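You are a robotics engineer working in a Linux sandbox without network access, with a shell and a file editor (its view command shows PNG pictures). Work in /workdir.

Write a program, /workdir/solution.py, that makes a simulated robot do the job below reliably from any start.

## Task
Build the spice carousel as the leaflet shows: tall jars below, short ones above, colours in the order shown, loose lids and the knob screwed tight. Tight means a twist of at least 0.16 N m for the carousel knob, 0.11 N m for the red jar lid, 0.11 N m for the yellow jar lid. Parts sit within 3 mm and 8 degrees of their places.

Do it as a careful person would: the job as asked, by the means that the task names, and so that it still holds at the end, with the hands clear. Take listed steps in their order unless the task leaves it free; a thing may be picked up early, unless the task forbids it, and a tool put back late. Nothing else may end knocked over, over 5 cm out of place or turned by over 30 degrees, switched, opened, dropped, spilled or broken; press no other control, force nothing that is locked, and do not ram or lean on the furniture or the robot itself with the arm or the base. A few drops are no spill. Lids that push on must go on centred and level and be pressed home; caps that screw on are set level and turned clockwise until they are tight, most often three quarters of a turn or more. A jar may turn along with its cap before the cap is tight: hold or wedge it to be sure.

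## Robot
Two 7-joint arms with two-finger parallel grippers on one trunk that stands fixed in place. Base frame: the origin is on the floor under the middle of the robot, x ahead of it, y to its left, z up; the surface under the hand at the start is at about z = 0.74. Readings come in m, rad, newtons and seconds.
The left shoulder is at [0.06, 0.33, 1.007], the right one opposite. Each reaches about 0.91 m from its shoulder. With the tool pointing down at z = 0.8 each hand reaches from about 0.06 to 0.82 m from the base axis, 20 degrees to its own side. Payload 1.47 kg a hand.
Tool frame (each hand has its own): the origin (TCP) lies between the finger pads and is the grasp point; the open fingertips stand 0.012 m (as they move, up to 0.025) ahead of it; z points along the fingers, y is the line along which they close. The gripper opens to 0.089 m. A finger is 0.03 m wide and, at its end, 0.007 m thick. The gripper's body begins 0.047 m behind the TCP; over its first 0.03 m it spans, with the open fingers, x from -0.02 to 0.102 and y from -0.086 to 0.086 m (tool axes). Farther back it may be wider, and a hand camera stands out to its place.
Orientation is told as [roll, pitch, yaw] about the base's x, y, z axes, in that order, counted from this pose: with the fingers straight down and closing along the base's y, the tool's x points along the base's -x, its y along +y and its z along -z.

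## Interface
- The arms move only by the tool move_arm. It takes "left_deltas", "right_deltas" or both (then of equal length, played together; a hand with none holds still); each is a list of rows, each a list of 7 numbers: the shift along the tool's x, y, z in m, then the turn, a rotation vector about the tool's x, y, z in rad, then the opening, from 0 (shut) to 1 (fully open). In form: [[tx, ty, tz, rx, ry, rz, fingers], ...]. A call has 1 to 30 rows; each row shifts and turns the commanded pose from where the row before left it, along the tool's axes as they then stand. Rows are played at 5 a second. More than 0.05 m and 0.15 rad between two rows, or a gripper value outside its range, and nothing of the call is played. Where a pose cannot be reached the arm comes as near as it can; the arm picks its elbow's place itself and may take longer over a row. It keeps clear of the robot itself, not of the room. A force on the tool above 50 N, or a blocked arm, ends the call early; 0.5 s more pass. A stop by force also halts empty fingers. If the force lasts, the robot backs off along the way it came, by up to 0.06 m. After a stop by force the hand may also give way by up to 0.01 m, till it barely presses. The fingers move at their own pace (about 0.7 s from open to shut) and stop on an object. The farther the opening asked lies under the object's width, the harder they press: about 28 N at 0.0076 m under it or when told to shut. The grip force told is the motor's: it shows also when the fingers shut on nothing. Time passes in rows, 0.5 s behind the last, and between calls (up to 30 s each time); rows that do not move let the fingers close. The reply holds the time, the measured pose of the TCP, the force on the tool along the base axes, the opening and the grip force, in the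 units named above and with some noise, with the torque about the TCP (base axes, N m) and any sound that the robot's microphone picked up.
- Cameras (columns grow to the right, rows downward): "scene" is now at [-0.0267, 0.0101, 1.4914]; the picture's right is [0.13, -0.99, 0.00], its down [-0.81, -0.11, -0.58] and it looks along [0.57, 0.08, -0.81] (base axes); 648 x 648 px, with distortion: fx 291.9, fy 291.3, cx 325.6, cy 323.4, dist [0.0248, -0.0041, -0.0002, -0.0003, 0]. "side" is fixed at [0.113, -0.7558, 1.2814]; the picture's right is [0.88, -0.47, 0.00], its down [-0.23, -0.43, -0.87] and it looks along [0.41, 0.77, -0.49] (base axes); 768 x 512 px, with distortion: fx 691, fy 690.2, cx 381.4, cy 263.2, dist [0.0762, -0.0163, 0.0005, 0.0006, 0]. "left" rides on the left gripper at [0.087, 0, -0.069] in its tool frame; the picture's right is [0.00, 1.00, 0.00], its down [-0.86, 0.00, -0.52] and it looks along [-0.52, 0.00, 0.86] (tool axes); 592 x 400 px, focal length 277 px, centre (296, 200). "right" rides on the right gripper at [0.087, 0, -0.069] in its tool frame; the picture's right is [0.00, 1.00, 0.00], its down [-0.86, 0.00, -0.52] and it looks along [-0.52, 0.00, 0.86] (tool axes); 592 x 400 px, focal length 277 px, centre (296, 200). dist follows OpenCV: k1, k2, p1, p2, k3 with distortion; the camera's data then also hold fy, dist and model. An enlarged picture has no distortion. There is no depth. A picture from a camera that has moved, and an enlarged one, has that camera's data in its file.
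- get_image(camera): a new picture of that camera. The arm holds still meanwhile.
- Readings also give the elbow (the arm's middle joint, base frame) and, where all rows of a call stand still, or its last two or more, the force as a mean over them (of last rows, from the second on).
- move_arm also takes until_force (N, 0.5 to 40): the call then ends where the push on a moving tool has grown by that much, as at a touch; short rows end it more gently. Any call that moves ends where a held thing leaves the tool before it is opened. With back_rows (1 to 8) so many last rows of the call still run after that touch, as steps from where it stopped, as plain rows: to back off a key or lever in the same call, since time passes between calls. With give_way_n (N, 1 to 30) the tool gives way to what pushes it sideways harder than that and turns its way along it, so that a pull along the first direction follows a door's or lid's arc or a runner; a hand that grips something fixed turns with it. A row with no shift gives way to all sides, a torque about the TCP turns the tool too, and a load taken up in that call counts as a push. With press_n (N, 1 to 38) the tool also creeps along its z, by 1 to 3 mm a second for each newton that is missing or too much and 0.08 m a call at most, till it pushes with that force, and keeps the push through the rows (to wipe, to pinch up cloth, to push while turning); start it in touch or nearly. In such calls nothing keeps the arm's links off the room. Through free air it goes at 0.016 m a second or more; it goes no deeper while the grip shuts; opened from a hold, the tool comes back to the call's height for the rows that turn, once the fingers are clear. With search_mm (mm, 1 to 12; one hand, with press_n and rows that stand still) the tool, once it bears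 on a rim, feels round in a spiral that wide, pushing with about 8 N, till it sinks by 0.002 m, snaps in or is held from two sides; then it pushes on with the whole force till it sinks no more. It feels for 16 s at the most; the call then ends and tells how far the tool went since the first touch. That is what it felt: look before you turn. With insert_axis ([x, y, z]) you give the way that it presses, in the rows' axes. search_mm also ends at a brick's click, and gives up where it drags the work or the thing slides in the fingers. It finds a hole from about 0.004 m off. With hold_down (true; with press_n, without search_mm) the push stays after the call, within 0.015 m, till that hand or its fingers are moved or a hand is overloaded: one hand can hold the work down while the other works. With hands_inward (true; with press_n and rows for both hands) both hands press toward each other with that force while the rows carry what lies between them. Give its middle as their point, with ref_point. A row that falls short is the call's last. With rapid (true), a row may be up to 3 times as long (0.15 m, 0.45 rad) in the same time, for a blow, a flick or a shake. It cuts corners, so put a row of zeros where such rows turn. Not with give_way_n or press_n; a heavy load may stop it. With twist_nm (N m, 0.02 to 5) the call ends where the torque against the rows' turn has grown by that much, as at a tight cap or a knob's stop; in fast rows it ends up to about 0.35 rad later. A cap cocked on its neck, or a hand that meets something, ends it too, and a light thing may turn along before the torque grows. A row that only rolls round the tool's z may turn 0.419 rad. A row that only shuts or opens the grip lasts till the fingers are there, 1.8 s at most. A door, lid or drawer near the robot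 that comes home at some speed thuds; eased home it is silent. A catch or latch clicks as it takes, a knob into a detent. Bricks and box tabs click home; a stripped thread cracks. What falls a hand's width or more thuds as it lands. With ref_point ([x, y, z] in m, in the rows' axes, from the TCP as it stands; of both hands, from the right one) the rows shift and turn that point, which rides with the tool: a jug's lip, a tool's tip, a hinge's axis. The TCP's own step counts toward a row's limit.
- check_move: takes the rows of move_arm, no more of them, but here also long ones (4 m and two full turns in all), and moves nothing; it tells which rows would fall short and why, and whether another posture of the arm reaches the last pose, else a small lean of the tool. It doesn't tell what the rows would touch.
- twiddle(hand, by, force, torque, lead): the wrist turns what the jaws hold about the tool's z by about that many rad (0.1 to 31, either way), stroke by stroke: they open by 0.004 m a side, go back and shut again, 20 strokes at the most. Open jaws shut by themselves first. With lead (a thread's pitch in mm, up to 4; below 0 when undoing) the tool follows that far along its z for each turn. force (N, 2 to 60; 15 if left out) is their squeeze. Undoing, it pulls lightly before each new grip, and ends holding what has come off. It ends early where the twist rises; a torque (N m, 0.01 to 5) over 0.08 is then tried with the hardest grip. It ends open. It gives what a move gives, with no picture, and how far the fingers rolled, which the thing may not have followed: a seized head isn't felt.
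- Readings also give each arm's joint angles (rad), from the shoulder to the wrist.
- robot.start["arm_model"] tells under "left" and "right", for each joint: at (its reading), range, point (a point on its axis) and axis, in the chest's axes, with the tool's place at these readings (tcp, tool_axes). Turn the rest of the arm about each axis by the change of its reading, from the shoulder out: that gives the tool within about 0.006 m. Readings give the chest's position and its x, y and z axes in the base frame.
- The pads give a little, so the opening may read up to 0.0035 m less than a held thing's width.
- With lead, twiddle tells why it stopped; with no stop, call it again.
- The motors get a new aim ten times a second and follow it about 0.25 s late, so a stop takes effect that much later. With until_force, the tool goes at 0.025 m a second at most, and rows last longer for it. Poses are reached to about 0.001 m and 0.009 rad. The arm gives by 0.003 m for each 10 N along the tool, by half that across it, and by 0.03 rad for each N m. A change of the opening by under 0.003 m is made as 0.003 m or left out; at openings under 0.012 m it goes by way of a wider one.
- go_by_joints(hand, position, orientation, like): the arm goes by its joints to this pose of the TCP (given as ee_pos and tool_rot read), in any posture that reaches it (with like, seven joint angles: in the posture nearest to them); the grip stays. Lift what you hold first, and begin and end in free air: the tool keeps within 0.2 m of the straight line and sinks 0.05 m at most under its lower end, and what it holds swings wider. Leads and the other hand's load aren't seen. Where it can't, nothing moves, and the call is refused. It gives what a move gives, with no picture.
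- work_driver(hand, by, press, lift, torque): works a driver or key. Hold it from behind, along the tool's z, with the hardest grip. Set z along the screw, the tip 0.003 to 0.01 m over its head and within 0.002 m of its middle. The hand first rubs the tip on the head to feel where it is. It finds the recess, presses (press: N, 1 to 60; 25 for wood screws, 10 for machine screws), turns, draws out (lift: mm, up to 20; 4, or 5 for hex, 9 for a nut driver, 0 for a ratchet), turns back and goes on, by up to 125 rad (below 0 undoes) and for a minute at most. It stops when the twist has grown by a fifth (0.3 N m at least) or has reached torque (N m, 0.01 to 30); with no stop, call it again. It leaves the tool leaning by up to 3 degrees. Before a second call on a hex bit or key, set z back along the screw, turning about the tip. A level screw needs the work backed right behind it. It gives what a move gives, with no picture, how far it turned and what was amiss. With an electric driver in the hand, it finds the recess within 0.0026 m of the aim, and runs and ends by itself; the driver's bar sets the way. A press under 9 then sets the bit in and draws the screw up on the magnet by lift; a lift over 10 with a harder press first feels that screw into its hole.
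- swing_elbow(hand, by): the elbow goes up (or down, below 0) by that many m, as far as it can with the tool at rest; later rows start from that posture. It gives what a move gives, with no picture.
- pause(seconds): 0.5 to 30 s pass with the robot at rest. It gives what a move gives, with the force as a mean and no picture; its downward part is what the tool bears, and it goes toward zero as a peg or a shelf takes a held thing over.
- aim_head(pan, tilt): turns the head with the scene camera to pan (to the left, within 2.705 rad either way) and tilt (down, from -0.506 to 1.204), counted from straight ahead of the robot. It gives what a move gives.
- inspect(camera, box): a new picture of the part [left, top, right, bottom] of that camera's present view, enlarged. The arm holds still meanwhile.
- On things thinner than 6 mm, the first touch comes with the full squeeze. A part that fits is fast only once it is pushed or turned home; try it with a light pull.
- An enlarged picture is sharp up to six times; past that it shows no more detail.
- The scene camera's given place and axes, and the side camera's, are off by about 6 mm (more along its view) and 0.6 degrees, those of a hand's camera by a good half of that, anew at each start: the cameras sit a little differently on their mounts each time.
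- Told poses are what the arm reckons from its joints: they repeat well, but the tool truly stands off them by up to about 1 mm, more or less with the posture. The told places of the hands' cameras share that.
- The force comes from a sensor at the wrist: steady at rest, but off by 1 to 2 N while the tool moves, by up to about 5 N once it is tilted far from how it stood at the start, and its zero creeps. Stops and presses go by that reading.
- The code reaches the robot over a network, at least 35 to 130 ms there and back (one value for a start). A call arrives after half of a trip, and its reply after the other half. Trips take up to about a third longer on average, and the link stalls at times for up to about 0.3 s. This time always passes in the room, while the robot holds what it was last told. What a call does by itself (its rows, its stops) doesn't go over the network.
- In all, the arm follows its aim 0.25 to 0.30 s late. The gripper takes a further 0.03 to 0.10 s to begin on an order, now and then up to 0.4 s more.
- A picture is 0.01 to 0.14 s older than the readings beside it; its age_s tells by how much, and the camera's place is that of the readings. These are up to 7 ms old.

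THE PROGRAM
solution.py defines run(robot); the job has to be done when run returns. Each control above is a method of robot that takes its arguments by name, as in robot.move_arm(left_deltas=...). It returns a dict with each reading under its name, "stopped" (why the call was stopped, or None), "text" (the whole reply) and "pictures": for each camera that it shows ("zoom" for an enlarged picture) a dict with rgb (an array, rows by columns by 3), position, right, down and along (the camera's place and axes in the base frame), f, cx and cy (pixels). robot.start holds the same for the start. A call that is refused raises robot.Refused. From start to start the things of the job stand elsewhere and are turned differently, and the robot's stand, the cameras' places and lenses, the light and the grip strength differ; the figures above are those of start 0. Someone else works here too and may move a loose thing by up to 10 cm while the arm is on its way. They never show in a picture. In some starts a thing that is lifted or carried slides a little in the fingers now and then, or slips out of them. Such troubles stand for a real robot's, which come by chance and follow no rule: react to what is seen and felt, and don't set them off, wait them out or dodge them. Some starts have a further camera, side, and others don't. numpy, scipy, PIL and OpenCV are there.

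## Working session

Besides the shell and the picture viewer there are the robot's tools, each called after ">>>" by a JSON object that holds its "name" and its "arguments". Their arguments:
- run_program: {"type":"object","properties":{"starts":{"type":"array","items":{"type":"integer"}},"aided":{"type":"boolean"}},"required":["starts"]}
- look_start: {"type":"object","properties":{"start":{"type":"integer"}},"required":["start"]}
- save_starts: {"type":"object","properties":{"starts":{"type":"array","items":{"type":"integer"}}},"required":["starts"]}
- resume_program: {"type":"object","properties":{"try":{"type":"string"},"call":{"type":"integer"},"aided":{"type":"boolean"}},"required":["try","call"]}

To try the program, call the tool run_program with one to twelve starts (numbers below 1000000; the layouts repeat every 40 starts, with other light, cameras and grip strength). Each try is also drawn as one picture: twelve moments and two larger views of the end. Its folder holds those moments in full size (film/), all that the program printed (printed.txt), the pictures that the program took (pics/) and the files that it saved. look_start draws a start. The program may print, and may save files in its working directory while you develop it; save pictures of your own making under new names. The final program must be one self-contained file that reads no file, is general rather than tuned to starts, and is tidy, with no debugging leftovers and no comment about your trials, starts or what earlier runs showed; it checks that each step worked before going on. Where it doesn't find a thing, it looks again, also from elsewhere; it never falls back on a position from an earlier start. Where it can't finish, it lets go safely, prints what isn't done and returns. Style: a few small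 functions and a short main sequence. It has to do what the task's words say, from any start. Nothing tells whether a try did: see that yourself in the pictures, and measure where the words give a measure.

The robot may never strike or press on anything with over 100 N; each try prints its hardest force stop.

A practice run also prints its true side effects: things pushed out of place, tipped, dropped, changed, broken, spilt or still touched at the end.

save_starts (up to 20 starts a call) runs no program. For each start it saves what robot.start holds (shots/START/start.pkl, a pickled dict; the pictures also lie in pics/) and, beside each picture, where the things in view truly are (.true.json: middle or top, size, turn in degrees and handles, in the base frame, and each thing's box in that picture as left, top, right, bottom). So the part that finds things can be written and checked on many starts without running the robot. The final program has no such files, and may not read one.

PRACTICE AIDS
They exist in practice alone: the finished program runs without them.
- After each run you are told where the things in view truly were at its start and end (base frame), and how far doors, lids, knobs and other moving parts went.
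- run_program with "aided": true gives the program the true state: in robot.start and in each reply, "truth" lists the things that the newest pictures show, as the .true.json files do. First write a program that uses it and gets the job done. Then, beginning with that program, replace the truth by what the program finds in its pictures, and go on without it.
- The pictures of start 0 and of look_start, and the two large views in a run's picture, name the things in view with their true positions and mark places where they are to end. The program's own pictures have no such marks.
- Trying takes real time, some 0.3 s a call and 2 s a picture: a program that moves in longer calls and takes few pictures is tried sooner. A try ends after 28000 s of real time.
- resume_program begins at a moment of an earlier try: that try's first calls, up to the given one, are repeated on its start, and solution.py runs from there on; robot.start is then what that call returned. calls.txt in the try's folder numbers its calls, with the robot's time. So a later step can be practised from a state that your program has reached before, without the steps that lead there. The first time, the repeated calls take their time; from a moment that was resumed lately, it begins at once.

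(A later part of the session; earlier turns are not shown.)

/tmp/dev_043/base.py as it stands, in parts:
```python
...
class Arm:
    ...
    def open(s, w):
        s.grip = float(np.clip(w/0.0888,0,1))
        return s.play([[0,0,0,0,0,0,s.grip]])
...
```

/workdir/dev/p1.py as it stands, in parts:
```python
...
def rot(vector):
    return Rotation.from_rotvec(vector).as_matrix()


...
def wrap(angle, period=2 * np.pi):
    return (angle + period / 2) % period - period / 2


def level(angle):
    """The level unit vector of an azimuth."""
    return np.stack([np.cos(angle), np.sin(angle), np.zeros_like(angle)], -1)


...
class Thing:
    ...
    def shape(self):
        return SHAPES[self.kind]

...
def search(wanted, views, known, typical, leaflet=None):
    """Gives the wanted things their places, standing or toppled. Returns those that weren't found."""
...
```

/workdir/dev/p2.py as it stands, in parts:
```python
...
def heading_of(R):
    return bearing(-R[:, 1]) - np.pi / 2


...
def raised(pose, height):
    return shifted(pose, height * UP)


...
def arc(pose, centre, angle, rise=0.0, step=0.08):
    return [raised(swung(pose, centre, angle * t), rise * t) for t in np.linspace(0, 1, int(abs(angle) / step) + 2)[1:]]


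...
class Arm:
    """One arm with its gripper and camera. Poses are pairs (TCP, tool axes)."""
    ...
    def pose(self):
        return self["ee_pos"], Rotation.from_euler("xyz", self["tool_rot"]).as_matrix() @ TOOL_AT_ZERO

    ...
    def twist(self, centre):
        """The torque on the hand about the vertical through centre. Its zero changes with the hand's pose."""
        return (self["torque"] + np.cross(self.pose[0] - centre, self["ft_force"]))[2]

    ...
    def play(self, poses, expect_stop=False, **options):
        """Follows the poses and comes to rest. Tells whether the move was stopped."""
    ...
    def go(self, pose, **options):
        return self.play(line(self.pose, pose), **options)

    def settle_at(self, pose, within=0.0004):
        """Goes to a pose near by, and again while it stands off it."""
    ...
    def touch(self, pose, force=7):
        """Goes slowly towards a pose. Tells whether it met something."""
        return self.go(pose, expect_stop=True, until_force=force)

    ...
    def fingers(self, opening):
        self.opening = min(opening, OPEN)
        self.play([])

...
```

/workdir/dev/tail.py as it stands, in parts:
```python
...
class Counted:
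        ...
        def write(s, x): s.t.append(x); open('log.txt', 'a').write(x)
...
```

>>> {"name": "resume_program", "arguments": {"try": "046_start74", "call": 920}}

```text
start 74: the program ran to its end; ended at 1367 s after 25 calls; force stops 0; side effects: spice jar chili is still touched; spice jar chili lid is still touched; picture: runs/050_start74/film.png
truly, at the start (base frame, m): carousel foot middle [0.774, 0.093, 0.831], turned -89.0 degrees; glide ring middle [0.558, 0.15, 0.75], turned 130.0 degrees; spacer sleeve middle [0.509, -0.036, 0.781], turned 115.0 degrees; carousel tray middle [0.845, 0.316, 0.761], turned -159.0 degrees; paprika jar middle [0.61, 0.588, 0.761], turned 7.0 degrees; cumin jar middle [0.643, 0.211, 0.787], turned 96.0 degrees; oregano jar middle [0.546, 0.516, 0.788], turned 86.0 degrees; salt jar middle [0.717, 0.468, 0.788], turned 173.0 degrees; pepper jar middle [0.622, 0.141, 0.788], turned 4.0 degrees; garlic jar middle [0.677, 0.276, 0.788], turned -159.0 degrees; carousel tray middle [0.786, -0.122, 0.761], turned -89.0 degrees; chili jar middle [0.66, -0.184, 0.772], turned -101.0 degrees; turmeric jar middle [0.533, -0.288, 0.773], turned -135.0 degrees; coriander jar middle [0.645, -0.029, 0.773], turned -116.0 degrees; thyme jar middle [0.613, -0.297, 0.773], turned 169.0 degrees; cloves jar middle [0.584, -0.166, 0.773], turned -55.0 degrees
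truly, at the end (base frame, m): carousel foot middle [0.774, 0.092, 0.831], turned -89.0 degrees; spacer sleeve middle [0.775, 0.093, 0.837], turned 127.0 degrees; carousel tray middle [0.774, 0.092, 0.787], turned -41.0 degrees; paprika jar middle [0.717, 0.103, 0.818], turned 28.0 degrees; cumin jar middle [0.737, 0.049, 0.818], turned 163.0 degrees; oregano jar middle [0.793, 0.037, 0.819], turned 167.0 degrees; salt jar middle [0.832, 0.08, 0.819], turned -40.0 degrees; pepper jar middle [0.813, 0.135, 0.819], turned 149.0 degrees; garlic jar middle [0.756, 0.147, 0.819], turned 138.0 degrees; carousel tray middle [0.774, 0.092, 0.887], turned 64.0 degrees; chili jar middle [0.725, 0.059, 0.903], turned 73.0 degrees; turmeric jar middle [0.778, 0.034, 0.904], turned 12.0 degrees; coriander jar middle [0.827, 0.066, 0.904], turned 28.0 degrees; thyme jar middle [0.823, 0.124, 0.904], turned -20.0 degrees; cloves jar middle [0.771, 0.15, 0.904], turned 133.0 degrees; ginger jar middle [0.722, 0.118, 0.904], turned -173.0 degrees
-0.17] 
shut 0.002 p [0.7196 0.0594 0.9521] gap 0.0429 tw -0.086 [ 0.5  1.5 -0.2] [-0.15  0.06 -0.08] | H -0.150 [-0.8  0.   0.2] [-0.01  0.03 -0.14] 
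 stroke 0.141 p [0.72   0.0601 0.9521] gap 0.0429 tw -0.146 [0.2 1.5 0.3] [-0.17  0.09 -0.14] | H -0.088 [-0.7  0.   0.2] [-0.02  0.01 -0.08] stopped in row 3 (
 rest 0.142 p [0.7201 0.06   0.9522] gap 0.0429 tw -0.104 [ 1.1  1.  -0.1] [-0.17  0.06 -0.1 ] | H -0.133 [-1.5  0.4  0.2] [-0.02  0.01 -0.11] 
 open 0.142 p [0.7201 0.06   0.9522] gap 0.0481 tw -0.094 [ 0.6  1.2 -0.2] [-0.18  0.06 -0.09] | H -0.136 [-1.   0.3  0.1] [-0.02  0.01 -0.12] 
 back 0.001 p [0.7194 0.0589 0.9511] gap 0.0481 tw -0.084 [ 1.   1.1 -0.5] [-0.15  0.09 -0.08] | H -0.147 [-1.   0.4  0.2] [-0.02  0.01 -0.13] 
shut 0.000 p [0.7195 0.0592 0.9514] gap 0.0425 tw -0.076 [0.5 1.6 0. ] [-0.11  0.08 -0.07] | H -0.133 [-0.7 -0.5  0.3] [-0.03  0.06 -0.13] 
shut 0.000 p [0.7196 0.0592 0.9514] gap 0.0425 tw -0.067 [ 0.7  1.7 -0.1] [-0.11  0.1  -0.06] | H -0.143 [-0.7 -0.5  0.2] [-0.01  0.04 -0.14] 
 stroke 0.079 p [0.7198 0.0602 0.9511] gap 0.0425 tw -0.149 [0.4 2.3 0.2] [-0.18  0.1  -0.14] | H -0.131 [-0.4 -0.3  0.5] [-0.06  0.08 -0.13] stopped in row 3 (
 rest 0.078 p [0.7198 0.0599 0.9511] gap 0.0425 tw -0.107 [0.7 1.7 0.2] [-0.1  0.1 -0.1] | H -0.106 [-1.  -0.5  0.1] [ 0.01  0.02 -0.1 ] 
 open 0.078 p [0.7198 0.0598 0.9511] gap 0.0485 tw -0.073 [ 0.6  0.9 -0.5] [-0.12  0.04 -0.07] | H -0.146 [-1.1  0.3  0. ] [-0.01  0.01 -0.13] 
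 back -0.001 p [0.7191 0.0592 0.952 ] gap 0.0485 tw -0.074 [ 0.6  1.  -0.5] [-0.14  0.03 -0.07] | H -0.124 [-0.9  0.3  0.1] [-0.02  0.02 -0.11] 
shut -0.002 p [0.7191 0.0596 0.9524] gap 0.0429 tw -0.098 [ 0.3  1.7 -0.1] [-0.14  0.05 -0.09] | H -0.136 [-0.7 -0.2  0. ] [ 0.01  0.01 -0.13] 
shut -0.002 p [0.7191 0.0596 0.9523] gap 0.0429 tw -0.099 [ 0.2  1.9 -0.2] [-0.16  0.04 -0.09] | H -0.134 [-0.6 -0.3  0.1] [ 0.01  0.02 -0.13] 
 stroke 0.059 p [0.7195 0.0595 0.952 ] gap 0.0429 tw -0.137 [ 0.9  1.7 -0.1] [-0.1   0.12 -0.13] | H -0.121 [-1.  -0.1 -0.1] [-0.01  0.   -0.11] stopped in row 3 (
 rest 0.057 p [0.7195 0.0593 0.9519] gap 0.0429 tw -0.146 [ 0.9  1.6 -0.3] [-0.16  0.12 -0.14] | H -0.089 [-0.8 -0.1  0.2] [-0.01  0.01 -0.08] 
 open 0.057 p [0.7195 0.0593 0.9519] gap 0.0485 tw -0.094 [ 1.   1.1 -0.4] [-0.15  0.09 -0.09] | H -0.136 [-1.1  0.2  0.2] [-0.02  0.02 -0.12] 
 back -0.003 p [0.7193 0.059  0.9518] gap 0.0485 tw -0.074 [ 0.7  1.1 -0.1] [-0.13  0.07 -0.07] | H -0.126 [-1.1  0.2  0.2] [-0.02  0.02 -0.11]
```

```bash
cd /workdir; head -14 runs/050_start74/printed.txt | cut -c1-220; ls runs/050_start74 runs/050_start74/film; tail -30 runs/050_start74/calls.txt | cut -c1-160
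```

```text
[ 0.45   0.525 -0.052  1.562 -0.131  0.562  0.23 ] [[ 0.8404613  -0.26336499  0.47356486]
 [-0.24403925 -0.96426401 -0.10314919]
 [ 0.48380744 -0.02887552 -0.87469799]]
begin 0.000 p [0.7193 0.0592 0.9515] gap 0.0485 tw -0.095 [0.5 1.3 0.1] [-0.17  0.07 -0.09] | H -0.146 [-1.   0.3  1.1] [ 0.01  0.   -0.13] 
shut -0.002 p [0.7193 0.0595 0.9517] gap 0.0425 tw -0.076 [ 0.5  1.4 -0.3] [-0.16  0.06 -0.07] | H -0.172 [-1.   0.   1.2] [ 0.01  0.   -0.16] 
shut -0.002 p [0.7193 0.0595 0.9517] gap 0.0425 tw -0.066 [ 0.5  1.3 -0.3] [-0.16  0.05 -0.06] | H -0.162 [-1.   0.   1.1] [ 0.02  0.   -0.15] 
 stroke 0.227 p [0.7195 0.0607 0.9519] gap 0.0425 tw -0.349 [ 0.1  2.  -0.5] [-0.09  0.06 -0.34] | H 0.151 [-0.7 -0.8  0.2] [-0.09  0.02  0.15] stopped in row 4 (
 rest 0.225 p [0.7194 0.0607 0.9519] gap 0.0425 tw -0.390 [ 0.1  2.3 -0.8] [-0.1   0.03 -0.38] | H 0.152 [-0.4 -0.6  0.2] [-0.07  0.05  0.15] 
 open 0.217 p [0.7194 0.0606 0.952 ] gap 0.0485 tw -0.116 [0.6 1.3 0. ] [-0.17  0.07 -0.11] | H -0.157 [-1.1  0.3  0.2] [-0.02  0.03 -0.14] 
 back 0.002 p [0.7195 0.0591 0.9521] gap 0.0485 tw -0.094 [ 0.8  1.2 -0.4] [-0.18  0.06 -0.09] | H -0.158 [-1.1  0.4  0.1] [-0.02  0.02 -0.14] 
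shut 0.002 p [0.7196 0.0594 0.9521] gap 0.0429 tw -0.086 [ 0.6  1.4 -0.2] [-0.14  0.08 -0.08] | H -0.184 [-1.   0.2  0.2] [-0.01  0.03 -0.17] 
shut 0.002 p [0.7196 0.0594 0.9521] gap 0.0429 tw -0.086 [ 0.5  1.5 -0.2] [-0.15  0.06 -0.08] | H -0.150 [-0.8  0.   0.2] [-0.01  0.03 -0.14] 
 stroke 0.141 p [0.72   0.0601 0.9521] gap 0.0429 tw -0.146 [0.2 1.5 0.3] [-0.17  0.09 -0.14] | H -0.088 [-0.7  0.   0.2] [-0.02  0.01 -0.08] stopped in row 3 (
 rest 0.142 p [0.7201 0.06   0.9522] gap 0.0429 tw -0.104 [ 1.1  1.  -0.1] [-0.17  0.06 -0.1 ] | H -0.133 [-1.5  0.4  0.2] [-0.02  0.01 -0.11] 
runs/050_start74:
calls.txt
film
film.png
printed.txt
solution.py

runs/050_start74/film:
00_1338s.png
01_1338s.png
02_1338s.png
03_1338s.png
04_1338s.png
05_1338s.png
06_1367s.png
07_1367s.png
08_1367s.png
09_1367s.png
10_1367s.png
11_1367s.png
916 1335.2 s move_arm
917 1336.4 s move_arm
918 1337.4 s move_arm
919 1338.5 s move_arm
920 1339.5 s move_arm
921 1341.0 s move_arm
922 1341.8 s move_arm
923 1343.2 s move_arm
924 1344.0 s move_arm
925 1345.0 s move_arm
926 1346.2 s move_arm
927 1347.8 s move_arm
928 1348.6 s move_arm
929 1349.8 s move_arm
930 1350.6 s move_arm
931 1352.0 s move_arm
932 1353.2 s move_arm
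933 1354.2 s move_arm
934 1355.8 s move_arm
935 1356.6 s move_arm
936 1357.7 s move_arm
937 1358.5 s move_arm
938 1359.5 s move_arm
939 1360.5 s move_arm
940 1362.1 s move_arm
941 1362.9 s move_arm
942 1363.9 s move_arm
943 1364.7 s move_arm
944 1365.7 s move_arm
945 1366.7 s move_arm
```

```bash
cd /workdir/dev; cat > exp.py <<'E'
def run(robot):
    import cv2
    R = dict(robot.start); L, H = Arm(robot, R, 'left'), Arm(robot, R, 'right')
    c = np.array([0.7238, 0.060, 0.93]); h0 = heading_of(L.pose[1]); start = L.pose
    def shot(cam, tag, half):
        try:
            p = robot.get_image(camera=cam)['pictures'][cam]
        except robot.Refused:
            return
        d = c - np.array(p['position']); z = d @ p['along']
        u, v = p['cx'] + p['f'] * (d @ p['right']) / z, p['cy'] + p['f'] * (d @ p['down']) / z
        r = half * p['f'] / z
        box = [int(max(u - r, 0)), int(max(v - r, 0)), int(min(u + r, p['rgb'].shape[1])), int(min(v + r, p['rgb'].shape[0]))]
        print(cam, box)
        try:
            q = robot.inspect(camera=cam, box=box)['pictures']['zoom']
            cv2.imwrite(f'z_{tag}_{cam}.png', q['rgb'][..., ::-1])
        except robot.Refused as e:
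            print(e)
    for cam in ('left', 'right', 'side', 'scene'): shot(cam, 'a', 0.05)
E
cat > mkexp.sh <<'E'
cd /workdir/dev; (cat p1.py; printf '\n\n'; grep -v '#D$' p2.py; printf '\n\n'; cat exp.py) > ../solution.py
E
bash mkexp.sh
```

```text
(no output)
```

>>> {"name": "resume_program", "arguments": {"try": "046_start74", "call": 920}}

```text
start 74: the program ran to its end; ended at 1340 s after 8 calls; force stops 0; side effects: spice jar chili is still touched; spice jar chili lid is still touched; picture: runs/051_start74/film.png
truly, at the start (base frame, m): carousel foot middle [0.774, 0.093, 0.831], turned -89.0 degrees; glide ring middle [0.558, 0.15, 0.75], turned 130.0 degrees; spacer sleeve middle [0.509, -0.036, 0.781], turned 115.0 degrees; carousel tray middle [0.845, 0.316, 0.761], turned -159.0 degrees; paprika jar middle [0.61, 0.588, 0.761], turned 7.0 degrees; cumin jar middle [0.643, 0.211, 0.787], turned 96.0 degrees; oregano jar middle [0.546, 0.516, 0.788], turned 86.0 degrees; salt jar middle [0.717, 0.468, 0.788], turned 173.0 degrees; pepper jar middle [0.622, 0.141, 0.788], turned 4.0 degrees; garlic jar middle [0.677, 0.276, 0.788], turned -159.0 degrees; carousel tray middle [0.786, -0.122, 0.761], turned -89.0 degrees; chili jar middle [0.66, -0.184, 0.772], turned -101.0 degrees; turmeric jar middle [0.533, -0.288, 0.773], turned -135.0 degrees; coriander jar middle [0.645, -0.029, 0.773], turned -116.0 degrees; thyme jar middle [0.613, -0.297, 0.773], turned 169.0 degrees; cloves jar middle [0.584, -0.166, 0.773], turned -55.0 degrees
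truly, at the end (base frame, m): carousel foot middle [0.774, 0.092, 0.831], turned -89.0 degrees; spacer sleeve middle [0.775, 0.093, 0.837], turned 127.0 degrees; carousel tray middle [0.774, 0.092, 0.787], turned -41.0 degrees; paprika jar middle [0.717, 0.103, 0.818], turned 28.0 degrees; cumin jar middle [0.737, 0.049, 0.818], turned 163.0 degrees; oregano jar middle [0.793, 0.037, 0.819], turned 167.0 degrees; salt jar middle [0.832, 0.08, 0.819], turned -40.0 degrees; pepper jar middle [0.813, 0.134, 0.819], turned 149.0 degrees; garlic jar middle [0.756, 0.147, 0.819], turned 138.0 degrees; carousel tray middle [0.774, 0.092, 0.887], turned 62.0 degrees; chili jar middle [0.724, 0.06, 0.903], turned 74.0 degrees; turmeric jar middle [0.775, 0.034, 0.904], turned 9.0 degrees; coriander jar middle [0.826, 0.063, 0.904], turned 25.0 degrees; thyme jar middle [0.824, 0.122, 0.904], turned -23.0 degrees; cloves jar middle [0.773, 0.15, 0.904], turned 131.0 degrees; ginger jar middle [0.724, 0.12, 0.904], turned -175.0 degrees
left [180, 164, 402, 386]
right [191, 209, 398, 400]
side [389, 197, 443, 251]
scene [329, 224, 365, 260]
```

```bash
cd /workdir/runs/051_start74; python3 -c "
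import cv2,numpy as np
ims=[cv2.resize(cv2.imread(f'z_a_{c}.png'),(640,640)) for c in ('left','right','side','scene')]
cv2.imwrite('/tmp/m.png',np.vstack([np.hstack(ims[:2]),np.hstack(ims[2:])]))"
```

```text
(no output)
```

View /tmp/m.png

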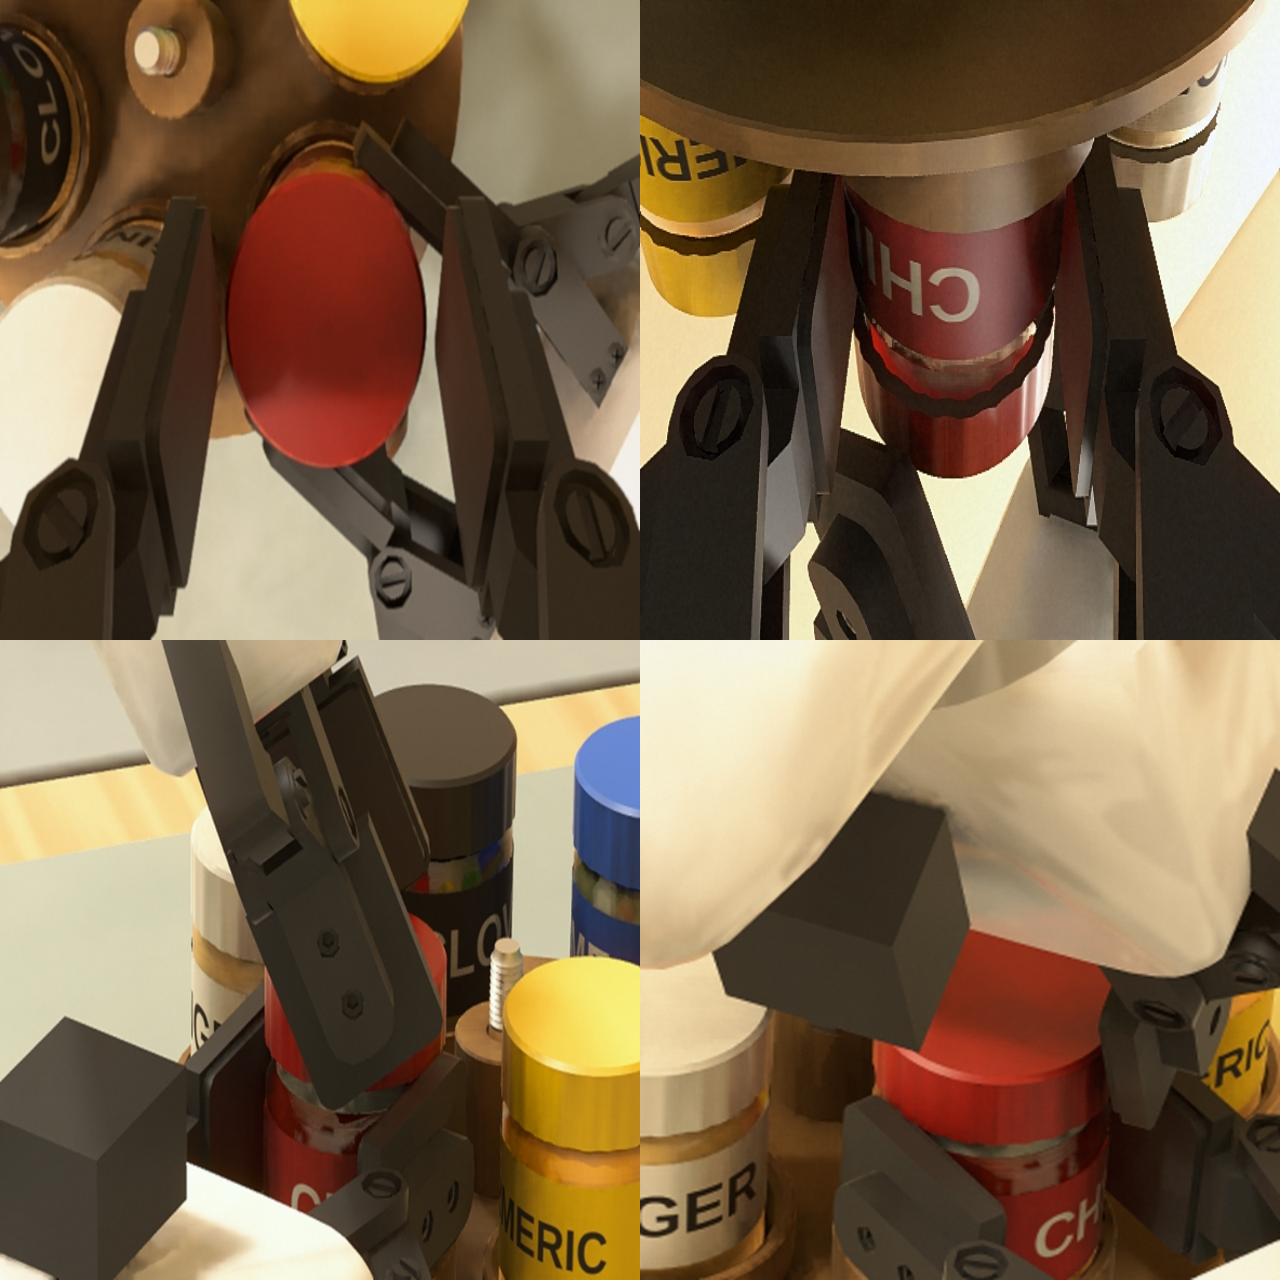

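```bash
cd /workdir/dev; cat > exp.py <<'E'
def run(robot):
    R = dict(robot.start); L, H = Arm(robot, R, 'left'), Arm(robot, R, 'right')
    c = np.array([0.7238, 0.060, 0.93]); h0 = heading_of(L.pose[1]); start = L.pose
    out = []
    def show(tag):
        out.append(f"{tag} {wrap(h0 - heading_of(L.pose[1])):.3f} z {L.pose[0][2]:.4f} g {L.gap:.4f} tw {L.twist(c):.2f} {L['ft_force']} {L['torque'][:2]} | H {H.twist(c):.2f} {(R['stopped'] or '')[11:18]}")
    lead = 0.003 / 2 / np.pi
    L.play(arc(L.pose, c, -0.79, 0, 0.11), expect_stop=True, twist_nm=0.06); show('air')
    L.go(start); L.settle_at(start, 0.0007); show(' back')
    for angle, step, lim, ld in ((0.79, 0.11, 0.3, 0), (0.79, 0.11, 0.3, 0), (0.79, 0.11, 0.6, 0), (0.79, 0.11, 0.6, 0), (0.79, 0.11, 0.14, 0), (0.79, 0.11, 0.14, 0), (0.79, 0.11, 0.14, 0)):
        L.fingers(0.0)
        L.play(arc(L.pose, c, -angle, -angle * ld, step), expect_stop=True, twist_nm=lim); show(f'stroke {lim}')
        L.fingers(0.048); show(' open')
        L.go(start); L.settle_at(start, 0.0007)
    open('out.txt', 'w').write('\n'.join(out) + '\n')
E
bash mkexp.sh
```

```text
(no output)
```

>>> {"name": "resume_program", "arguments": {"try": "046_start74", "call": 920}}

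```text
start 74: the program ran to its end; ended at 1393 s after 37 calls; force stops 0; side effects: spice jar chili is still touched; spice jar chili lid is still touched; picture: runs/052_start74/film.png
truly, at the start (base frame, m): carousel foot middle [0.774, 0.093, 0.831], turned -89.0 degrees; glide ring middle [0.558, 0.15, 0.75], turned 130.0 degrees; spacer sleeve middle [0.509, -0.036, 0.781], turned 115.0 degrees; carousel tray middle [0.845, 0.316, 0.761], turned -159.0 degrees; paprika jar middle [0.61, 0.588, 0.761], turned 7.0 degrees; cumin jar middle [0.643, 0.211, 0.787], turned 96.0 degrees; oregano jar middle [0.546, 0.516, 0.788], turned 86.0 degrees; salt jar middle [0.717, 0.468, 0.788], turned 173.0 degrees; pepper jar middle [0.622, 0.141, 0.788], turned 4.0 degrees; garlic jar middle [0.677, 0.276, 0.788], turned -159.0 degrees; carousel tray middle [0.786, -0.122, 0.761], turned -89.0 degrees; chili jar middle [0.66, -0.184, 0.772], turned -101.0 degrees; turmeric jar middle [0.533, -0.288, 0.773], turned -135.0 degrees; coriander jar middle [0.645, -0.029, 0.773], turned -116.0 degrees; thyme jar middle [0.613, -0.297, 0.773], turned 169.0 degrees; cloves jar middle [0.584, -0.166, 0.773], turned -55.0 degrees
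truly, at the end (base frame, m): carousel foot middle [0.774, 0.092, 0.831], turned -89.0 degrees; spacer sleeve middle [0.775, 0.093, 0.837], turned 125.0 degrees; carousel tray middle [0.774, 0.092, 0.787], turned -42.0 degrees; paprika jar middle [0.717, 0.104, 0.818], turned 27.0 degrees; cumin jar middle [0.736, 0.05, 0.818], turned 162.0 degrees; oregano jar middle [0.792, 0.037, 0.819], turned 166.0 degrees; salt jar middle [0.832, 0.079, 0.819], turned -41.0 degrees; pepper jar middle [0.813, 0.134, 0.819], turned 148.0 degrees; garlic jar middle [0.757, 0.147, 0.819], turned 137.0 degrees; carousel tray middle [0.774, 0.092, 0.887], turned 64.0 degrees; chili jar middle [0.724, 0.06, 0.903], turned 72.0 degrees; turmeric jar middle [0.777, 0.034, 0.904], turned 11.0 degrees; coriander jar middle [0.827, 0.065, 0.904], turned 27.0 degrees; thyme jar middle [0.823, 0.123, 0.904], turned -21.0 degrees; cloves jar middle [0.771, 0.15, 0.904], turned 133.0 degrees; ginger jar middle [0.722, 0.119, 0.904], turned -175.0 degrees
```

```bash
cd /workdir; cat runs/$(ls -t runs | head -1)/out.txt
```

```text
air 0.790 z 0.9523 g 0.0884 tw -0.10 [ 0.4  1.  -0.5] [-0.16  0.05] | H -0.16 
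 back 0.003 z 0.9516 g 0.0884 tw -0.12 [ 0.6  1.5 -0.1] [-0.19  0.06] | H -0.14 
stroke 0.3 0.547 z 0.9553 g 0.0425 tw -0.26 [0.8 1.4 0. ] [-0.17  0.09] | H -0.04 row 7 (
 open 0.547 z 0.9551 g 0.0485 tw -0.14 [ 0.9  1.3 -0.4] [-0.2  0.1] | H -0.15 
stroke 0.3 0.222 z 0.9521 g 0.0429 tw -0.21 [1.2 0.1 1. ] [-0.16  0.05] | H -0.03 row 3 (
 open 0.213 z 0.9519 g 0.0485 tw -0.12 [ 0.6  1.4 -0.3] [-0.19  0.06] | H -0.14 
stroke 0.6 0.786 z 0.9526 g 0.0429 tw 0.02 [ 2.2  2.1 -0.6] [-0.12  0.01] | H -0.30 
 open 0.795 z 0.9526 g 0.0485 tw -0.14 [ 1.1  1.3 -0.1] [-0.19  0.14] | H -0.18 
stroke 0.6 0.786 z 0.9515 g 0.0422 tw 0.07 [ 2.3  0.7 -0.4] [-0.14  0.04] | H -0.32 
 open 0.786 z 0.9515 g 0.0481 tw -0.15 [ 1.   1.4 -0.5] [-0.21  0.13] | H -0.15 
stroke 0.14 0.009 z 0.9509 g 0.0425 tw -0.18 [-1.3  1.6  0.2] [-0.2   0.06] | H -0.16 row 2 (
 open 0.007 z 0.9513 g 0.0485 tw -0.10 [ 0.8  1.2 -0.2] [-0.17  0.08] | H -0.16 
stroke 0.14 0.094 z 0.9506 g 0.0429 tw -0.25 [-0.8  2.   0.5] [-0.28  0.22] | H -0.04 row 3 (
 open 0.084 z 0.9512 g 0.0485 tw -0.12 [ 0.8  1.3 -0.4] [-0.17  0.07] | H -0.15 
stroke 0.14 0.084 z 0.9515 g 0.0425 tw -0.19 [ 0.7  1.3 -0.1] [-0.14  0.06] | H -0.02 row 3 (
 open 0.082 z 0.9516 g 0.0485 tw -0.11 [ 0.6  1.3 -0.3] [-0.18  0.05] | H -0.16 
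```

```bash
cd /workdir; cat > /tmp/tab.py <<'E'
import glob,re
for f in sorted(glob.glob('runs/04[0346]_*/log.txt')):
    cur=None; rows=[]
    for l in open(f):
        if l.startswith('=='): name=l.split()[1:7]
        m=re.search(r'crew \S+ (\w+) turn \S+ hold (\d) sweep (\S+)',l)
        if m: cur=dict(short='short' in ' '.join(name),arm=m[1][0],hold=m[2],sw=m[3],st=[],gap=None)
        m=re.search(r'steadied (\S+)',l)
        if m and cur: cur['gap']=m[1]
        m=re.search(r'stroke (\S+) (\S+) (True|False) (\S+)',l)
        if m and cur: cur['st'].append((float(m[1]),m[3][0],m[4]))
        m=re.search(r'tight after (\S+)',l)
        if m and cur:
            early=[s for s in cur['st'] if s[0]<5.6]
            if cur['short'] or early: print(f[5:-8], 'S' if cur['short'] else 'T', cur['arm'],cur['hold'],cur['sw'],cur['gap'],m[1],' '.join(f'{a}{b}' for a,b,c in early))
            cur=None
E
python3 /tmp/tab.py
```

```text
040_start39 S l 1 1.05 0.042 6.36 
040_start40 S l 0 1.05 0.0417 6.48 
040_start43 S r 0 1.05 0.0439 6.55 
040_start45 S l 3 0.79 0.0411 6.33 
040_start46 S r 0 1.05 0.0412 6.32 
040_start47 S l 0 1.05 0.042 6.36 
040_start48 S r 0 1.05 0.0414 6.36 
040_start50 S r 3 0.79 0.0416 6.02 
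040_start51 S l 3 0.79 0.0417 6.33 
040_start52 S l 0 1.05 0.0412 6.43 
040_start55 S l 3 0.79 0.0416 6.43 
040_start56 S r 0 1.05 0.0416 6.53 
043_start49 S r 3 0.79 0.0423 6.34 
043_start57 S l 0 1.05 0.0415 6.31 
043_start58 S r 3 0.79 0.0413 6.39 
043_start63 S l 3 0.79 0.042 6.35 
043_start64 S l 1 1.05 0.0416 6.32 
043_start65 S r 0 1.05 0.0416 6.32 
043_start69 S l 1 1.05 0.0427 6.51 
043_start74 S l 3 0.79 0.0429 0.05 0.01T 0.03T 0.05T
043_start74 S l 3 0.79 0.0429 0.05 0.01T 0.03T 0.05T
043_start74 S l 3 0.79 0.0444 8.17 3.15F 4.73F 4.98F
043_start76 S l 3 1.05 0.0413 6.62 
043_start91 S l 1 1.05 0.0414 6.31 
043_start95 S r 1 1.05 0.0415 6.33 
043_start95 S l 1 1.05 0.0422 6.45 
044_start100 S l 0 1.05 0.0419 6.39 
044_start101 S l 0 1.05 0.0413 4.21 3.96T 4.19T 4.21T
044_start102 S r 0 1.05 0.0417 6.31 
044_start104 S l 1 1.05 0.0416 6.32 
044_start105 S r 0 1.05 0.0421 6.36 
044_start106 S r 3 0.79 0.0416 6.34 
044_start107 S l 3 0.79 0.0413 5.96 
044_start108 S r 2 1.05 0.0422 6.35 
044_start109 S l 1 1.05 0.0417 6.33 
044_start110 S l 3 0.79 0.0416 6.3 
044_start59 S l 3 0.79 0.042 6.33 
046_start101 S r 0 1.05 0.042 4.87 4.18T 4.42F 4.51T 4.76T 4.87T
046_start101 S r 0 1.05 0.042 6.75 
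046_start103 S l 3 0.52 0.0415 6.35 
046_start107 S r 3 0.79 0.0421 6.34 
046_start111 S l 0 1.05 0.0416 6.38 
046_start112 S l 3 0.79 0.042 6.38 
046_start113 S l 0 1.05 0.042 6.35 
046_start114 S l 3 0.79 0.042 6.3 
046_start115 S l 3 0.79 0.0419 6.34 
046_start116 S r 3 0.79 0.0413 6.3 
046_start117 S r 3 0.79 0.042 6.3 
046_start50 S r 3 0.79 0.0413 6.33 
046_start74 S l 3 0.79 0.0411 0.8 0.2T 0.44F 0.57T 0.69T 0.8T
046_start74 S l 3 0.79 0.0422 0.65 0.42T 0.6T 0.65T
046_start74 S l 3 0.52 0.0429 6.13 5.09T 5.33F 5.57T
046_start74 S r 3 0.79 0.0429 6.34 5.05T 5.3F
```

```bash
cd /workdir/dev; sed -n '/^== 22/,/^== 24/p' ../runs/046_start74/log.txt | cut -c1-170 | head -24; cat > exp.py <<'E'
def run(robot):
    R = dict(robot.start); L, H = Arm(robot, R, 'left'), Arm(robot, R, 'right')
    L.opening, H.opening = 0.048, 0.0
    c = np.array([0.7238, 0.060, 0.93]); h0 = heading_of(L.pose[1]); start = L.pose
    out = []
    def show(tag):
        out.append(f"{tag} {wrap(h0 - heading_of(L.pose[1])):.3f} z {L.pose[0][2]:.4f} g {L.gap:.4f} {L['grasp_force']} tw {L.twist(c):.2f} {L['ft_force']} {L['torque'][:2]} | H {H.twist(c):.2f} {H['ft_force']} {H.gap} {(R['stopped'] or '')[11:18]}")
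    L.fingers(0.0); show('shut')
    for dz in (0.001, 0.002, 0.004, 0.0, -0.001, -0.002, -0.003):
        L.go(raised(start, dz), expect_stop=True); show(f'dz {dz}')
    L.go(start); show('back')
    for angle, step, lim, ld in ((0.79, 0.11, 0.14, 0), (0.79, 0.11, 0.14, 0), (0.79, 0.11, 0.14, 0)):
        L.fingers(0.0)
        L.play(arc(L.pose, c, -angle, -angle * ld, step), expect_stop=True, twist_nm=lim); show(f'stroke {lim}')
        L.fingers(0.048); show(' open')
        L.go(start); L.settle_at(start, 0.0007)
    open('out.txt', 'w').write('\n'.join(out) + '\n')
E
bash mkexp.sh
```

```text
== 22 red lid of the short jar call 830 clock 1215.2 real 913
[830/112] take red lid [ 0.5658 -0.0682  0.753 ] left hold 3 head -0.52 -0.11 cost 0.0 0.02
[835/113]    confirm red lid 1.23 [-0.2 -2.9 -0. ] 0.0 red
[846/114]    in hand 1.25 [-0.4 -0.1 -0.9] 0.0429
[846/114]    refit wood tray 1.12 [-0.1 -0.2] 0.4 [0.7748 0.0907 0.872 ] [-0.005 -0.014] 1.194
[846/114]    refit red open short jar 0.78 [0.1 1.9] 0.2 [0.7962 0.1464 0.8779] [-0.021 -0.024] 1.194
[851/114]    lowered False [ 0.7888 -0.1994  0.444 ] [1.  1.2 2.4]
[855/115]    lid on? [1.23 0.65]
== 23 red lid of the short jar call 855 clock 1248.1 real 929
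[855/115] crew 1.09 left turn 2.46 hold 3 sweep 0.79
[855/115] turn 1.23 by yellow short jar left 0
[860/116]    refit wood tray 1.18 [-0.4 -0.1] -1.4 [0.7743 0.0905 0.872 ] [ 0.006 -0.012] 1.188
[860/116]    refit yellow short jar 1.18 [ 0.6 -0.4] -1.1 [0.7392 0.1358 0.8777] [ 0.006 -0.008] 1.188
[872/117]    refit wood tray 1.28 [ 0.5 -0.1] -0.2 [0.7748 0.0904 0.872 ] [0.002 0.002] 2.437
[872/117] turn 1.218 by red short jar left 1
[877/118]    refit wood tray 1.25 [-0.4 -0.1] -0.4 [0.7744 0.0903 0.872 ] [0.006 0.001] 2.436
[877/118]    refit red short jar 1.36 [0.9 0.3] 2.4 [0.7295 0.1289 0.8772] [-0.003  0.005] 2.436
[889/119]    refit wood tray 1.23 [0.3 0.5] -0.2 [0.7747 0.0908 0.872 ] [0.003 0.007] -2.61
[892/119]    swung right [-0.9  1.2  1.8  2.6  0.3 -0.9  1.7] [ 0.4  0.1  0.   2.6  0.  -1.1  2.9] [1. 1. 0.]
[898/120]    steady sees 0.84 [ 2.4 -0.4  0.1] [0.0145 0.0086]
[905/120]    rim False -3.9 [-0.9  0.2  0.2] 0.0459
[906/120]    steadied 0.0411 [-0.9  0.5  0.7] [0.7115 0.0483 0.9008]
[910/121]    refit wood tray 1.19 [-0.4 -0.4] -0.0 [0.7743 0.0904 0.872 ] [ 0.001 -0.003] -2.597
[910/121]    refit red short jar 1.19 [0.3 0.1] 2.0 [0.7238 0.06   0.877 ] [-0.006 -0.026] -2.598
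```

>>> {"name": "resume_program", "arguments": {"try": "046_start74", "call": 920}}

```text
start 74: the program ran to its end; ended at 1366 s after 22 calls; force stops 0; side effects: spice jar chili is still touched; spice jar chili lid is still touched; picture: runs/053_start74/film.png
truly, at the start (base frame, m): carousel foot middle [0.774, 0.093, 0.831], turned -89.0 degrees; glide ring middle [0.558, 0.15, 0.75], turned 130.0 degrees; spacer sleeve middle [0.509, -0.036, 0.781], turned 115.0 degrees; carousel tray middle [0.845, 0.316, 0.761], turned -159.0 degrees; paprika jar middle [0.61, 0.588, 0.761], turned 7.0 degrees; cumin jar middle [0.643, 0.211, 0.787], turned 96.0 degrees; oregano jar middle [0.546, 0.516, 0.788], turned 86.0 degrees; salt jar middle [0.717, 0.468, 0.788], turned 173.0 degrees; pepper jar middle [0.622, 0.141, 0.788], turned 4.0 degrees; garlic jar middle [0.677, 0.276, 0.788], turned -159.0 degrees; carousel tray middle [0.786, -0.122, 0.761], turned -89.0 degrees; chili jar middle [0.66, -0.184, 0.772], turned -101.0 degrees; turmeric jar middle [0.533, -0.288, 0.773], turned -135.0 degrees; coriander jar middle [0.645, -0.029, 0.773], turned -116.0 degrees; thyme jar middle [0.613, -0.297, 0.773], turned 169.0 degrees; cloves jar middle [0.584, -0.166, 0.773], turned -55.0 degrees
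truly, at the end (base frame, m): carousel foot middle [0.774, 0.092, 0.831], turned -89.0 degrees; spacer sleeve middle [0.775, 0.093, 0.837], turned 127.0 degrees; carousel tray middle [0.774, 0.092, 0.787], turned -41.0 degrees; paprika jar middle [0.717, 0.102, 0.818], turned 28.0 degrees; cumin jar middle [0.737, 0.049, 0.818], turned 164.0 degrees; oregano jar middle [0.793, 0.037, 0.819], turned 167.0 degrees; salt jar middle [0.832, 0.08, 0.819], turned -40.0 degrees; pepper jar middle [0.813, 0.135, 0.819], turned 150.0 degrees; garlic jar middle [0.756, 0.147, 0.819], turned 138.0 degrees; carousel tray middle [0.774, 0.092, 0.887], turned 64.0 degrees; chili jar middle [0.725, 0.06, 0.903], turned 73.0 degrees; turmeric jar middle [0.778, 0.034, 0.904], turned 12.0 degrees; coriander jar middle [0.827, 0.066, 0.904], turned 28.0 degrees; thyme jar middle [0.823, 0.124, 0.904], turned -20.0 degrees; cloves jar middle [0.771, 0.15, 0.904], turned 134.0 degrees; ginger jar middle [0.722, 0.118, 0.904], turned -173.0 degrees
```

```bash
cd /workdir; cat runs/$(ls -t runs | head -1)/out.txt
```

```text
shut -0.002 z 0.9517 g 0.0425 26.6 tw -0.08 [ 0.5  1.4 -0.3] [-0.16  0.06] | H -0.17 [-1.   0.   1.2] 0.0411 
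dz 0.001 0.005 z 0.9523 g 0.0425 26.8 tw -0.07 [ 0.5  2.3 -1.5] [-0.18  0.06] | H -0.17 [-0.6 -0.2  2.3] 0.0411 
dz 0.002 -0.004 z 0.9534 g 0.0425 26.9 tw -0.12 [ 0.5  2.2 -2.7] [-0.18  0.07] | H -0.15 [-0.8 -0.7  3.6] 0.0411 
dz 0.004 0.005 z 0.9541 g 0.0425 27.2 tw -0.08 [ 0.3  1.3 -0.3] [-0.14  0.05] | H -0.14 [-0.4 -0.4  1. ] 0.0411 
dz 0.0 -0.004 z 0.9529 g 0.0425 26.6 tw -0.09 [-1.   2.8 -0.6] [-0.11  0.12] | H -0.11 [ 0.4 -1.1  1. ] 0.0411 
dz -0.001 0.004 z 0.9521 g 0.0425 26.9 tw -0.07 [-1.4  3.2  0.7] [-0.08  0.14] | H -0.12 [ 0.9 -1.5  1. ] 0.0411 
dz -0.002 -0.005 z 0.9514 g 0.0425 26.8 tw -0.09 [-0.1  3.4  2.8] [-0.01  0.11] | H -0.15 [ 0.2 -1.8 -0.1] 0.0411 
dz -0.003 0.002 z 0.9510 g 0.0425 26.2 tw -0.01 [-2.1  3.3  5.8] [-0.06  0.12] | H -0.21 [ 1.1 -1.5 -0.9] 0.0411 
back 0.002 z 0.9510 g 0.0425 26.8 tw -0.04 [-0.6  3.2  4.7] [-0.09  0.06] | H -0.22 [ 0.9 -1.5 -0.8] 0.0411 
stroke 0.14 0.038 z 0.9508 g 0.0422 26.0 tw -0.19 [-0.8  2.2  0.9] [-0.25  0.09] | H -0.19 [ 0.2 -0.9  0.2] 0.0411 row 2 (
 open 0.037 z 0.9510 g 0.0485 0.0 tw -0.10 [0.3 1.3 0. ] [-0.17  0.03] | H -0.13 [-1.6  0.3  1.6] 0.0411 
stroke 0.14 0.099 z 0.9517 g 0.0422 26.7 tw -0.15 [0.2 1.1 0. ] [-0.21  0.04] | H -0.13 [-0.9  0.5  0.6] 0.0411 row 3 (
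 open 0.097 z 0.9517 g 0.0485 0.1 tw -0.08 [ 0.5  1.  -0.1] [-0.13  0.05] | H -0.18 [-1.   0.3  0.5] 0.0411 
stroke 0.14 0.104 z 0.9517 g 0.0422 25.2 tw -0.19 [-0.6  0.2  0.4] [-0.18  0.13] | H -0.10 [0.8 0.7 0.9] 0.0411 row 3 (
 open 0.103 z 0.9519 g 0.0485 0.1 tw -0.07 [ 0.7  0.8 -0.6] [-0.12  0.05] | H -0.14 [-0.6  0.4  0.1] 0.0411 
```

```bash
cd /workdir/dev; cat > exp.py <<'E'
def run(robot):
    R = dict(robot.start); L, H = Arm(robot, R, 'left'), Arm(robot, R, 'right')
    L.opening, H.opening = 0.048, 0.0
    c = np.array([0.7238, 0.060, 0.927]); h0 = heading_of(L.pose[1]); start = L.pose
    out = [str(H.pose[1].round(3))]
    def show(tag):
        out.append(f"{tag} {wrap(h0 - heading_of(L.pose[1])):.3f} z {L.pose[0][2]:.4f} g {L.gap:.4f} tw {L.twist(c):.2f} {L['ft_force']} {L['torque'][:2]} | H {H.twist(c):.2f} {H['ft_force']} {(R['stopped'] or '')[11:18]}")
    ahead = level(h0)
    for t in (0.03, 0.06, -0.03, 0.0):
        Q = rot(t * ahead); pose = c + Q @ (start[0] - c), Q @ start[1]
        L.go(pose); L.settle_at(pose, 0.0007); out.append(f"t {t} yz {L.pose[1][2, 1]:.3f}")
        for k in range(2):
            L.fingers(0.0); show(' shut')
            L.play(arc(L.pose, c, -0.6, 0, 0.11), expect_stop=True, twist_nm=0.14); show('  stroke')
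            L.fingers(0.048)
            L.go(pose); L.settle_at(pose, 0.0007)
    open('out.txt', 'w').write('\n'.join(out) + '\n')
E
bash mkexp.sh
```

```text
(no output)
```

>>> {"name": "resume_program", "arguments": {"try": "046_start74", "call": 920}}

```text
start 74: the program ran to its end; ended at 1389 s after 44 calls; force stops 0; side effects: spice jar chili is still touched; spice jar chili lid is still touched; picture: runs/054_start74/film.png
truly, at the start (base frame, m): carousel foot middle [0.774, 0.093, 0.831], turned -89.0 degrees; glide ring middle [0.558, 0.15, 0.75], turned 130.0 degrees; spacer sleeve middle [0.509, -0.036, 0.781], turned 115.0 degrees; carousel tray middle [0.845, 0.316, 0.761], turned -159.0 degrees; paprika jar middle [0.61, 0.588, 0.761], turned 7.0 degrees; cumin jar middle [0.643, 0.211, 0.787], turned 96.0 degrees; oregano jar middle [0.546, 0.516, 0.788], turned 86.0 degrees; salt jar middle [0.717, 0.468, 0.788], turned 173.0 degrees; pepper jar middle [0.622, 0.141, 0.788], turned 4.0 degrees; garlic jar middle [0.677, 0.276, 0.788], turned -159.0 degrees; carousel tray middle [0.786, -0.122, 0.761], turned -89.0 degrees; chili jar middle [0.66, -0.184, 0.772], turned -101.0 degrees; turmeric jar middle [0.533, -0.288, 0.773], turned -135.0 degrees; coriander jar middle [0.645, -0.029, 0.773], turned -116.0 degrees; thyme jar middle [0.613, -0.297, 0.773], turned 169.0 degrees; cloves jar middle [0.584, -0.166, 0.773], turned -55.0 degrees
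truly, at the end (base frame, m): carousel foot middle [0.774, 0.092, 0.831], turned -89.0 degrees; spacer sleeve middle [0.775, 0.093, 0.837], turned 126.0 degrees; carousel tray middle [0.774, 0.092, 0.787], turned -42.0 degrees; paprika jar middle [0.717, 0.103, 0.818], turned 27.0 degrees; cumin jar middle [0.736, 0.05, 0.818], turned 163.0 degrees; oregano jar middle [0.792, 0.037, 0.819], turned 166.0 degrees; salt jar middle [0.832, 0.079, 0.819], turned -41.0 degrees; pepper jar middle [0.813, 0.134, 0.819], turned 149.0 degrees; garlic jar middle [0.756, 0.147, 0.819], turned 137.0 degrees; carousel tray middle [0.774, 0.092, 0.887], turned 64.0 degrees; chili jar middle [0.725, 0.06, 0.903], turned 72.0 degrees; turmeric jar middle [0.778, 0.034, 0.904], turned 12.0 degrees; coriander jar middle [0.827, 0.066, 0.904], turned 28.0 degrees; thyme jar middle [0.823, 0.124, 0.904], turned -20.0 degrees; cloves jar middle [0.771, 0.15, 0.904], turned 133.0 degrees; ginger jar middle [0.723, 0.118, 0.904], turned -173.0 degrees
```

```bash
cd /workdir; cat runs/$(ls -t runs | head -1)/out.txt
```

```text
[[ 0.006 -0.664  0.748]
 [ 0.003  0.748  0.664]
 [-1.    -0.002  0.006]]
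t 0.03 yz -0.058
 shut -0.000 z 0.9517 g 0.0429 tw -0.08 [ 0.3  3.  -0.1] [-0.11  0.01] | H -0.13 [-0.6 -0.8  0.9] 
  stroke 0.184 z 0.9516 g 0.0429 tw -0.08 [ 0.8  2.1 -0.3] [-0.1   0.04] | H -0.15 [-1.1 -0.7  0.6] row 3 (
 shut -0.001 z 0.9514 g 0.0433 tw -0.06 [ 0.5  1.  -0.2] [-0.14  0.04] | H -0.14 [-1.1  0.1  0.4] 
  stroke 0.110 z 0.9514 g 0.0433 tw -0.15 [0.4 1.3 0. ] [-0.15  0.03] | H -0.11 [-1.2  0.2  0.3] row 3 (
t 0.06 yz -0.092
 shut 0.002 z 0.9513 g 0.0433 tw -0.07 [ 0.6  1.2 -0.3] [-0.13  0.06] | H -0.15 [-1.   0.   0.2] 
  stroke 0.033 z 0.9514 g 0.0429 tw -0.14 [ 0.5  1.2 -0.2] [-0.15  0.17] | H -0.15 [-1.3  0.2  0.5] row 2 (
 shut 0.000 z 0.9518 g 0.0429 tw -0.05 [ 0.2  0.9 -0.2] [-0.12  0.  ] | H -0.18 [-1.1  0.3  0. ] 
  stroke 0.028 z 0.9520 g 0.0429 tw -0.17 [0.2 1.2 0. ] [-0.14  0.11] | H -0.14 [-1.   0.6  0.1] row 2 (
t -0.03 yz 0.004
 shut -0.005 z 0.9515 g 0.0425 tw -0.07 [-0.1  0.  -0.5] [-0.18  0.05] | H -0.18 [-0.4  1.3  0.2] 
  stroke 0.034 z 0.9515 g 0.0425 tw -0.15 [-0.3  0.8 -0.4] [-0.18  0.  ] | H -0.18 [-0.8  1.5  0.5] row 2 (
 shut -0.001 z 0.9517 g 0.0425 tw -0.11 [ 0.8  1.4 -0.6] [-0.19  0.06] | H -0.16 [-0.9  0.3  0.3] 
  stroke 0.033 z 0.9513 g 0.0425 tw -0.08 [-1.  -0.3  0.7] [-0.16 -0.01] | H -0.15 [0.3 1.  0.1] row 2 (
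t 0.0 yz -0.031
 shut -0.002 z 0.9517 g 0.0429 tw -0.08 [ 0.8  0.8 -0.2] [-0.14  0.09] | H -0.15 [-1.   0.6 -0.1] 
  stroke 0.098 z 0.9515 g 0.0429 tw -0.17 [-0.3  0.7  0.6] [-0.24  0.05] | H -0.12 [-0.2  0.6 -0.5] row 3 (
 shut -0.001 z 0.9518 g 0.0429 tw -0.09 [ 0.6  1.4 -0.1] [-0.14  0.07] | H -0.14 [-0.7 -0.2  0.1] 
  stroke 0.097 z 0.9515 g 0.0429 tw -0.19 [ 0.2  2.1 -0.5] [-0.19  0.1 ] | H -0.03 [-0.5 -0.6  0.3] row 3 (
```

```bash
cd /workdir/dev; cat > exp.py <<'E'
def run(robot):
    import cv2
    R = dict(robot.start); L, H = Arm(robot, R, 'left'), Arm(robot, R, 'right')
    L.opening, H.opening = 0.048, 0.0
    c = np.array([0.7238, 0.060, 0.927]); h0 = heading_of(L.pose[1]); start = L.pose
    out = []
    def show(tag):
        out.append(f"{tag} {wrap(h0 - heading_of(L.pose[1])):.3f} p {L.pose[0].round(4)} g {L.gap:.4f} tw {L.twist(c):.2f} {L['ft_force']} {L['torque'][:2]} | H {H.twist(c):.2f} {H['ft_force']} {(R['stopped'] or '')[11:18]}")
    def shot(tag):
        for cam, box in (('side', [389, 192, 443, 246]), ('right', [191, 209, 398, 400])):
            cv2.imwrite(f'z_{tag}_{cam}.png', robot.inspect(camera=cam, box=box)['pictures']['zoom']['rgb'][..., ::-1])
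    Q = rot(-0.029 * level(h0)); pose = c + Q @ (start[0] - c), Q @ start[1]
    L.go(pose); L.fingers(0.0); show('shut')
    for dz in (0.003, 0.006, 0.014):
        L.go(raised(pose, dz), expect_stop=True); show(f'up {dz}')
    shot('up')
    L.touch(raised(pose, -0.003), 3); show('down'); shot('down')
    L.fingers(0.048); pose = L.pose
    for k in range(3):
        L.fingers(0.0); show(' shut')
        L.play(arc(L.pose, c, -0.6, 0, 0.11), expect_stop=True, twist_nm=0.14); show('  stroke')
        L.fingers(0.048)
        L.go(pose); L.settle_at(pose, 0.0007)
    open('out.txt', 'w').write('\n'.join(out) + '\n')
E
bash mkexp.sh
```

```text
(no output)
```

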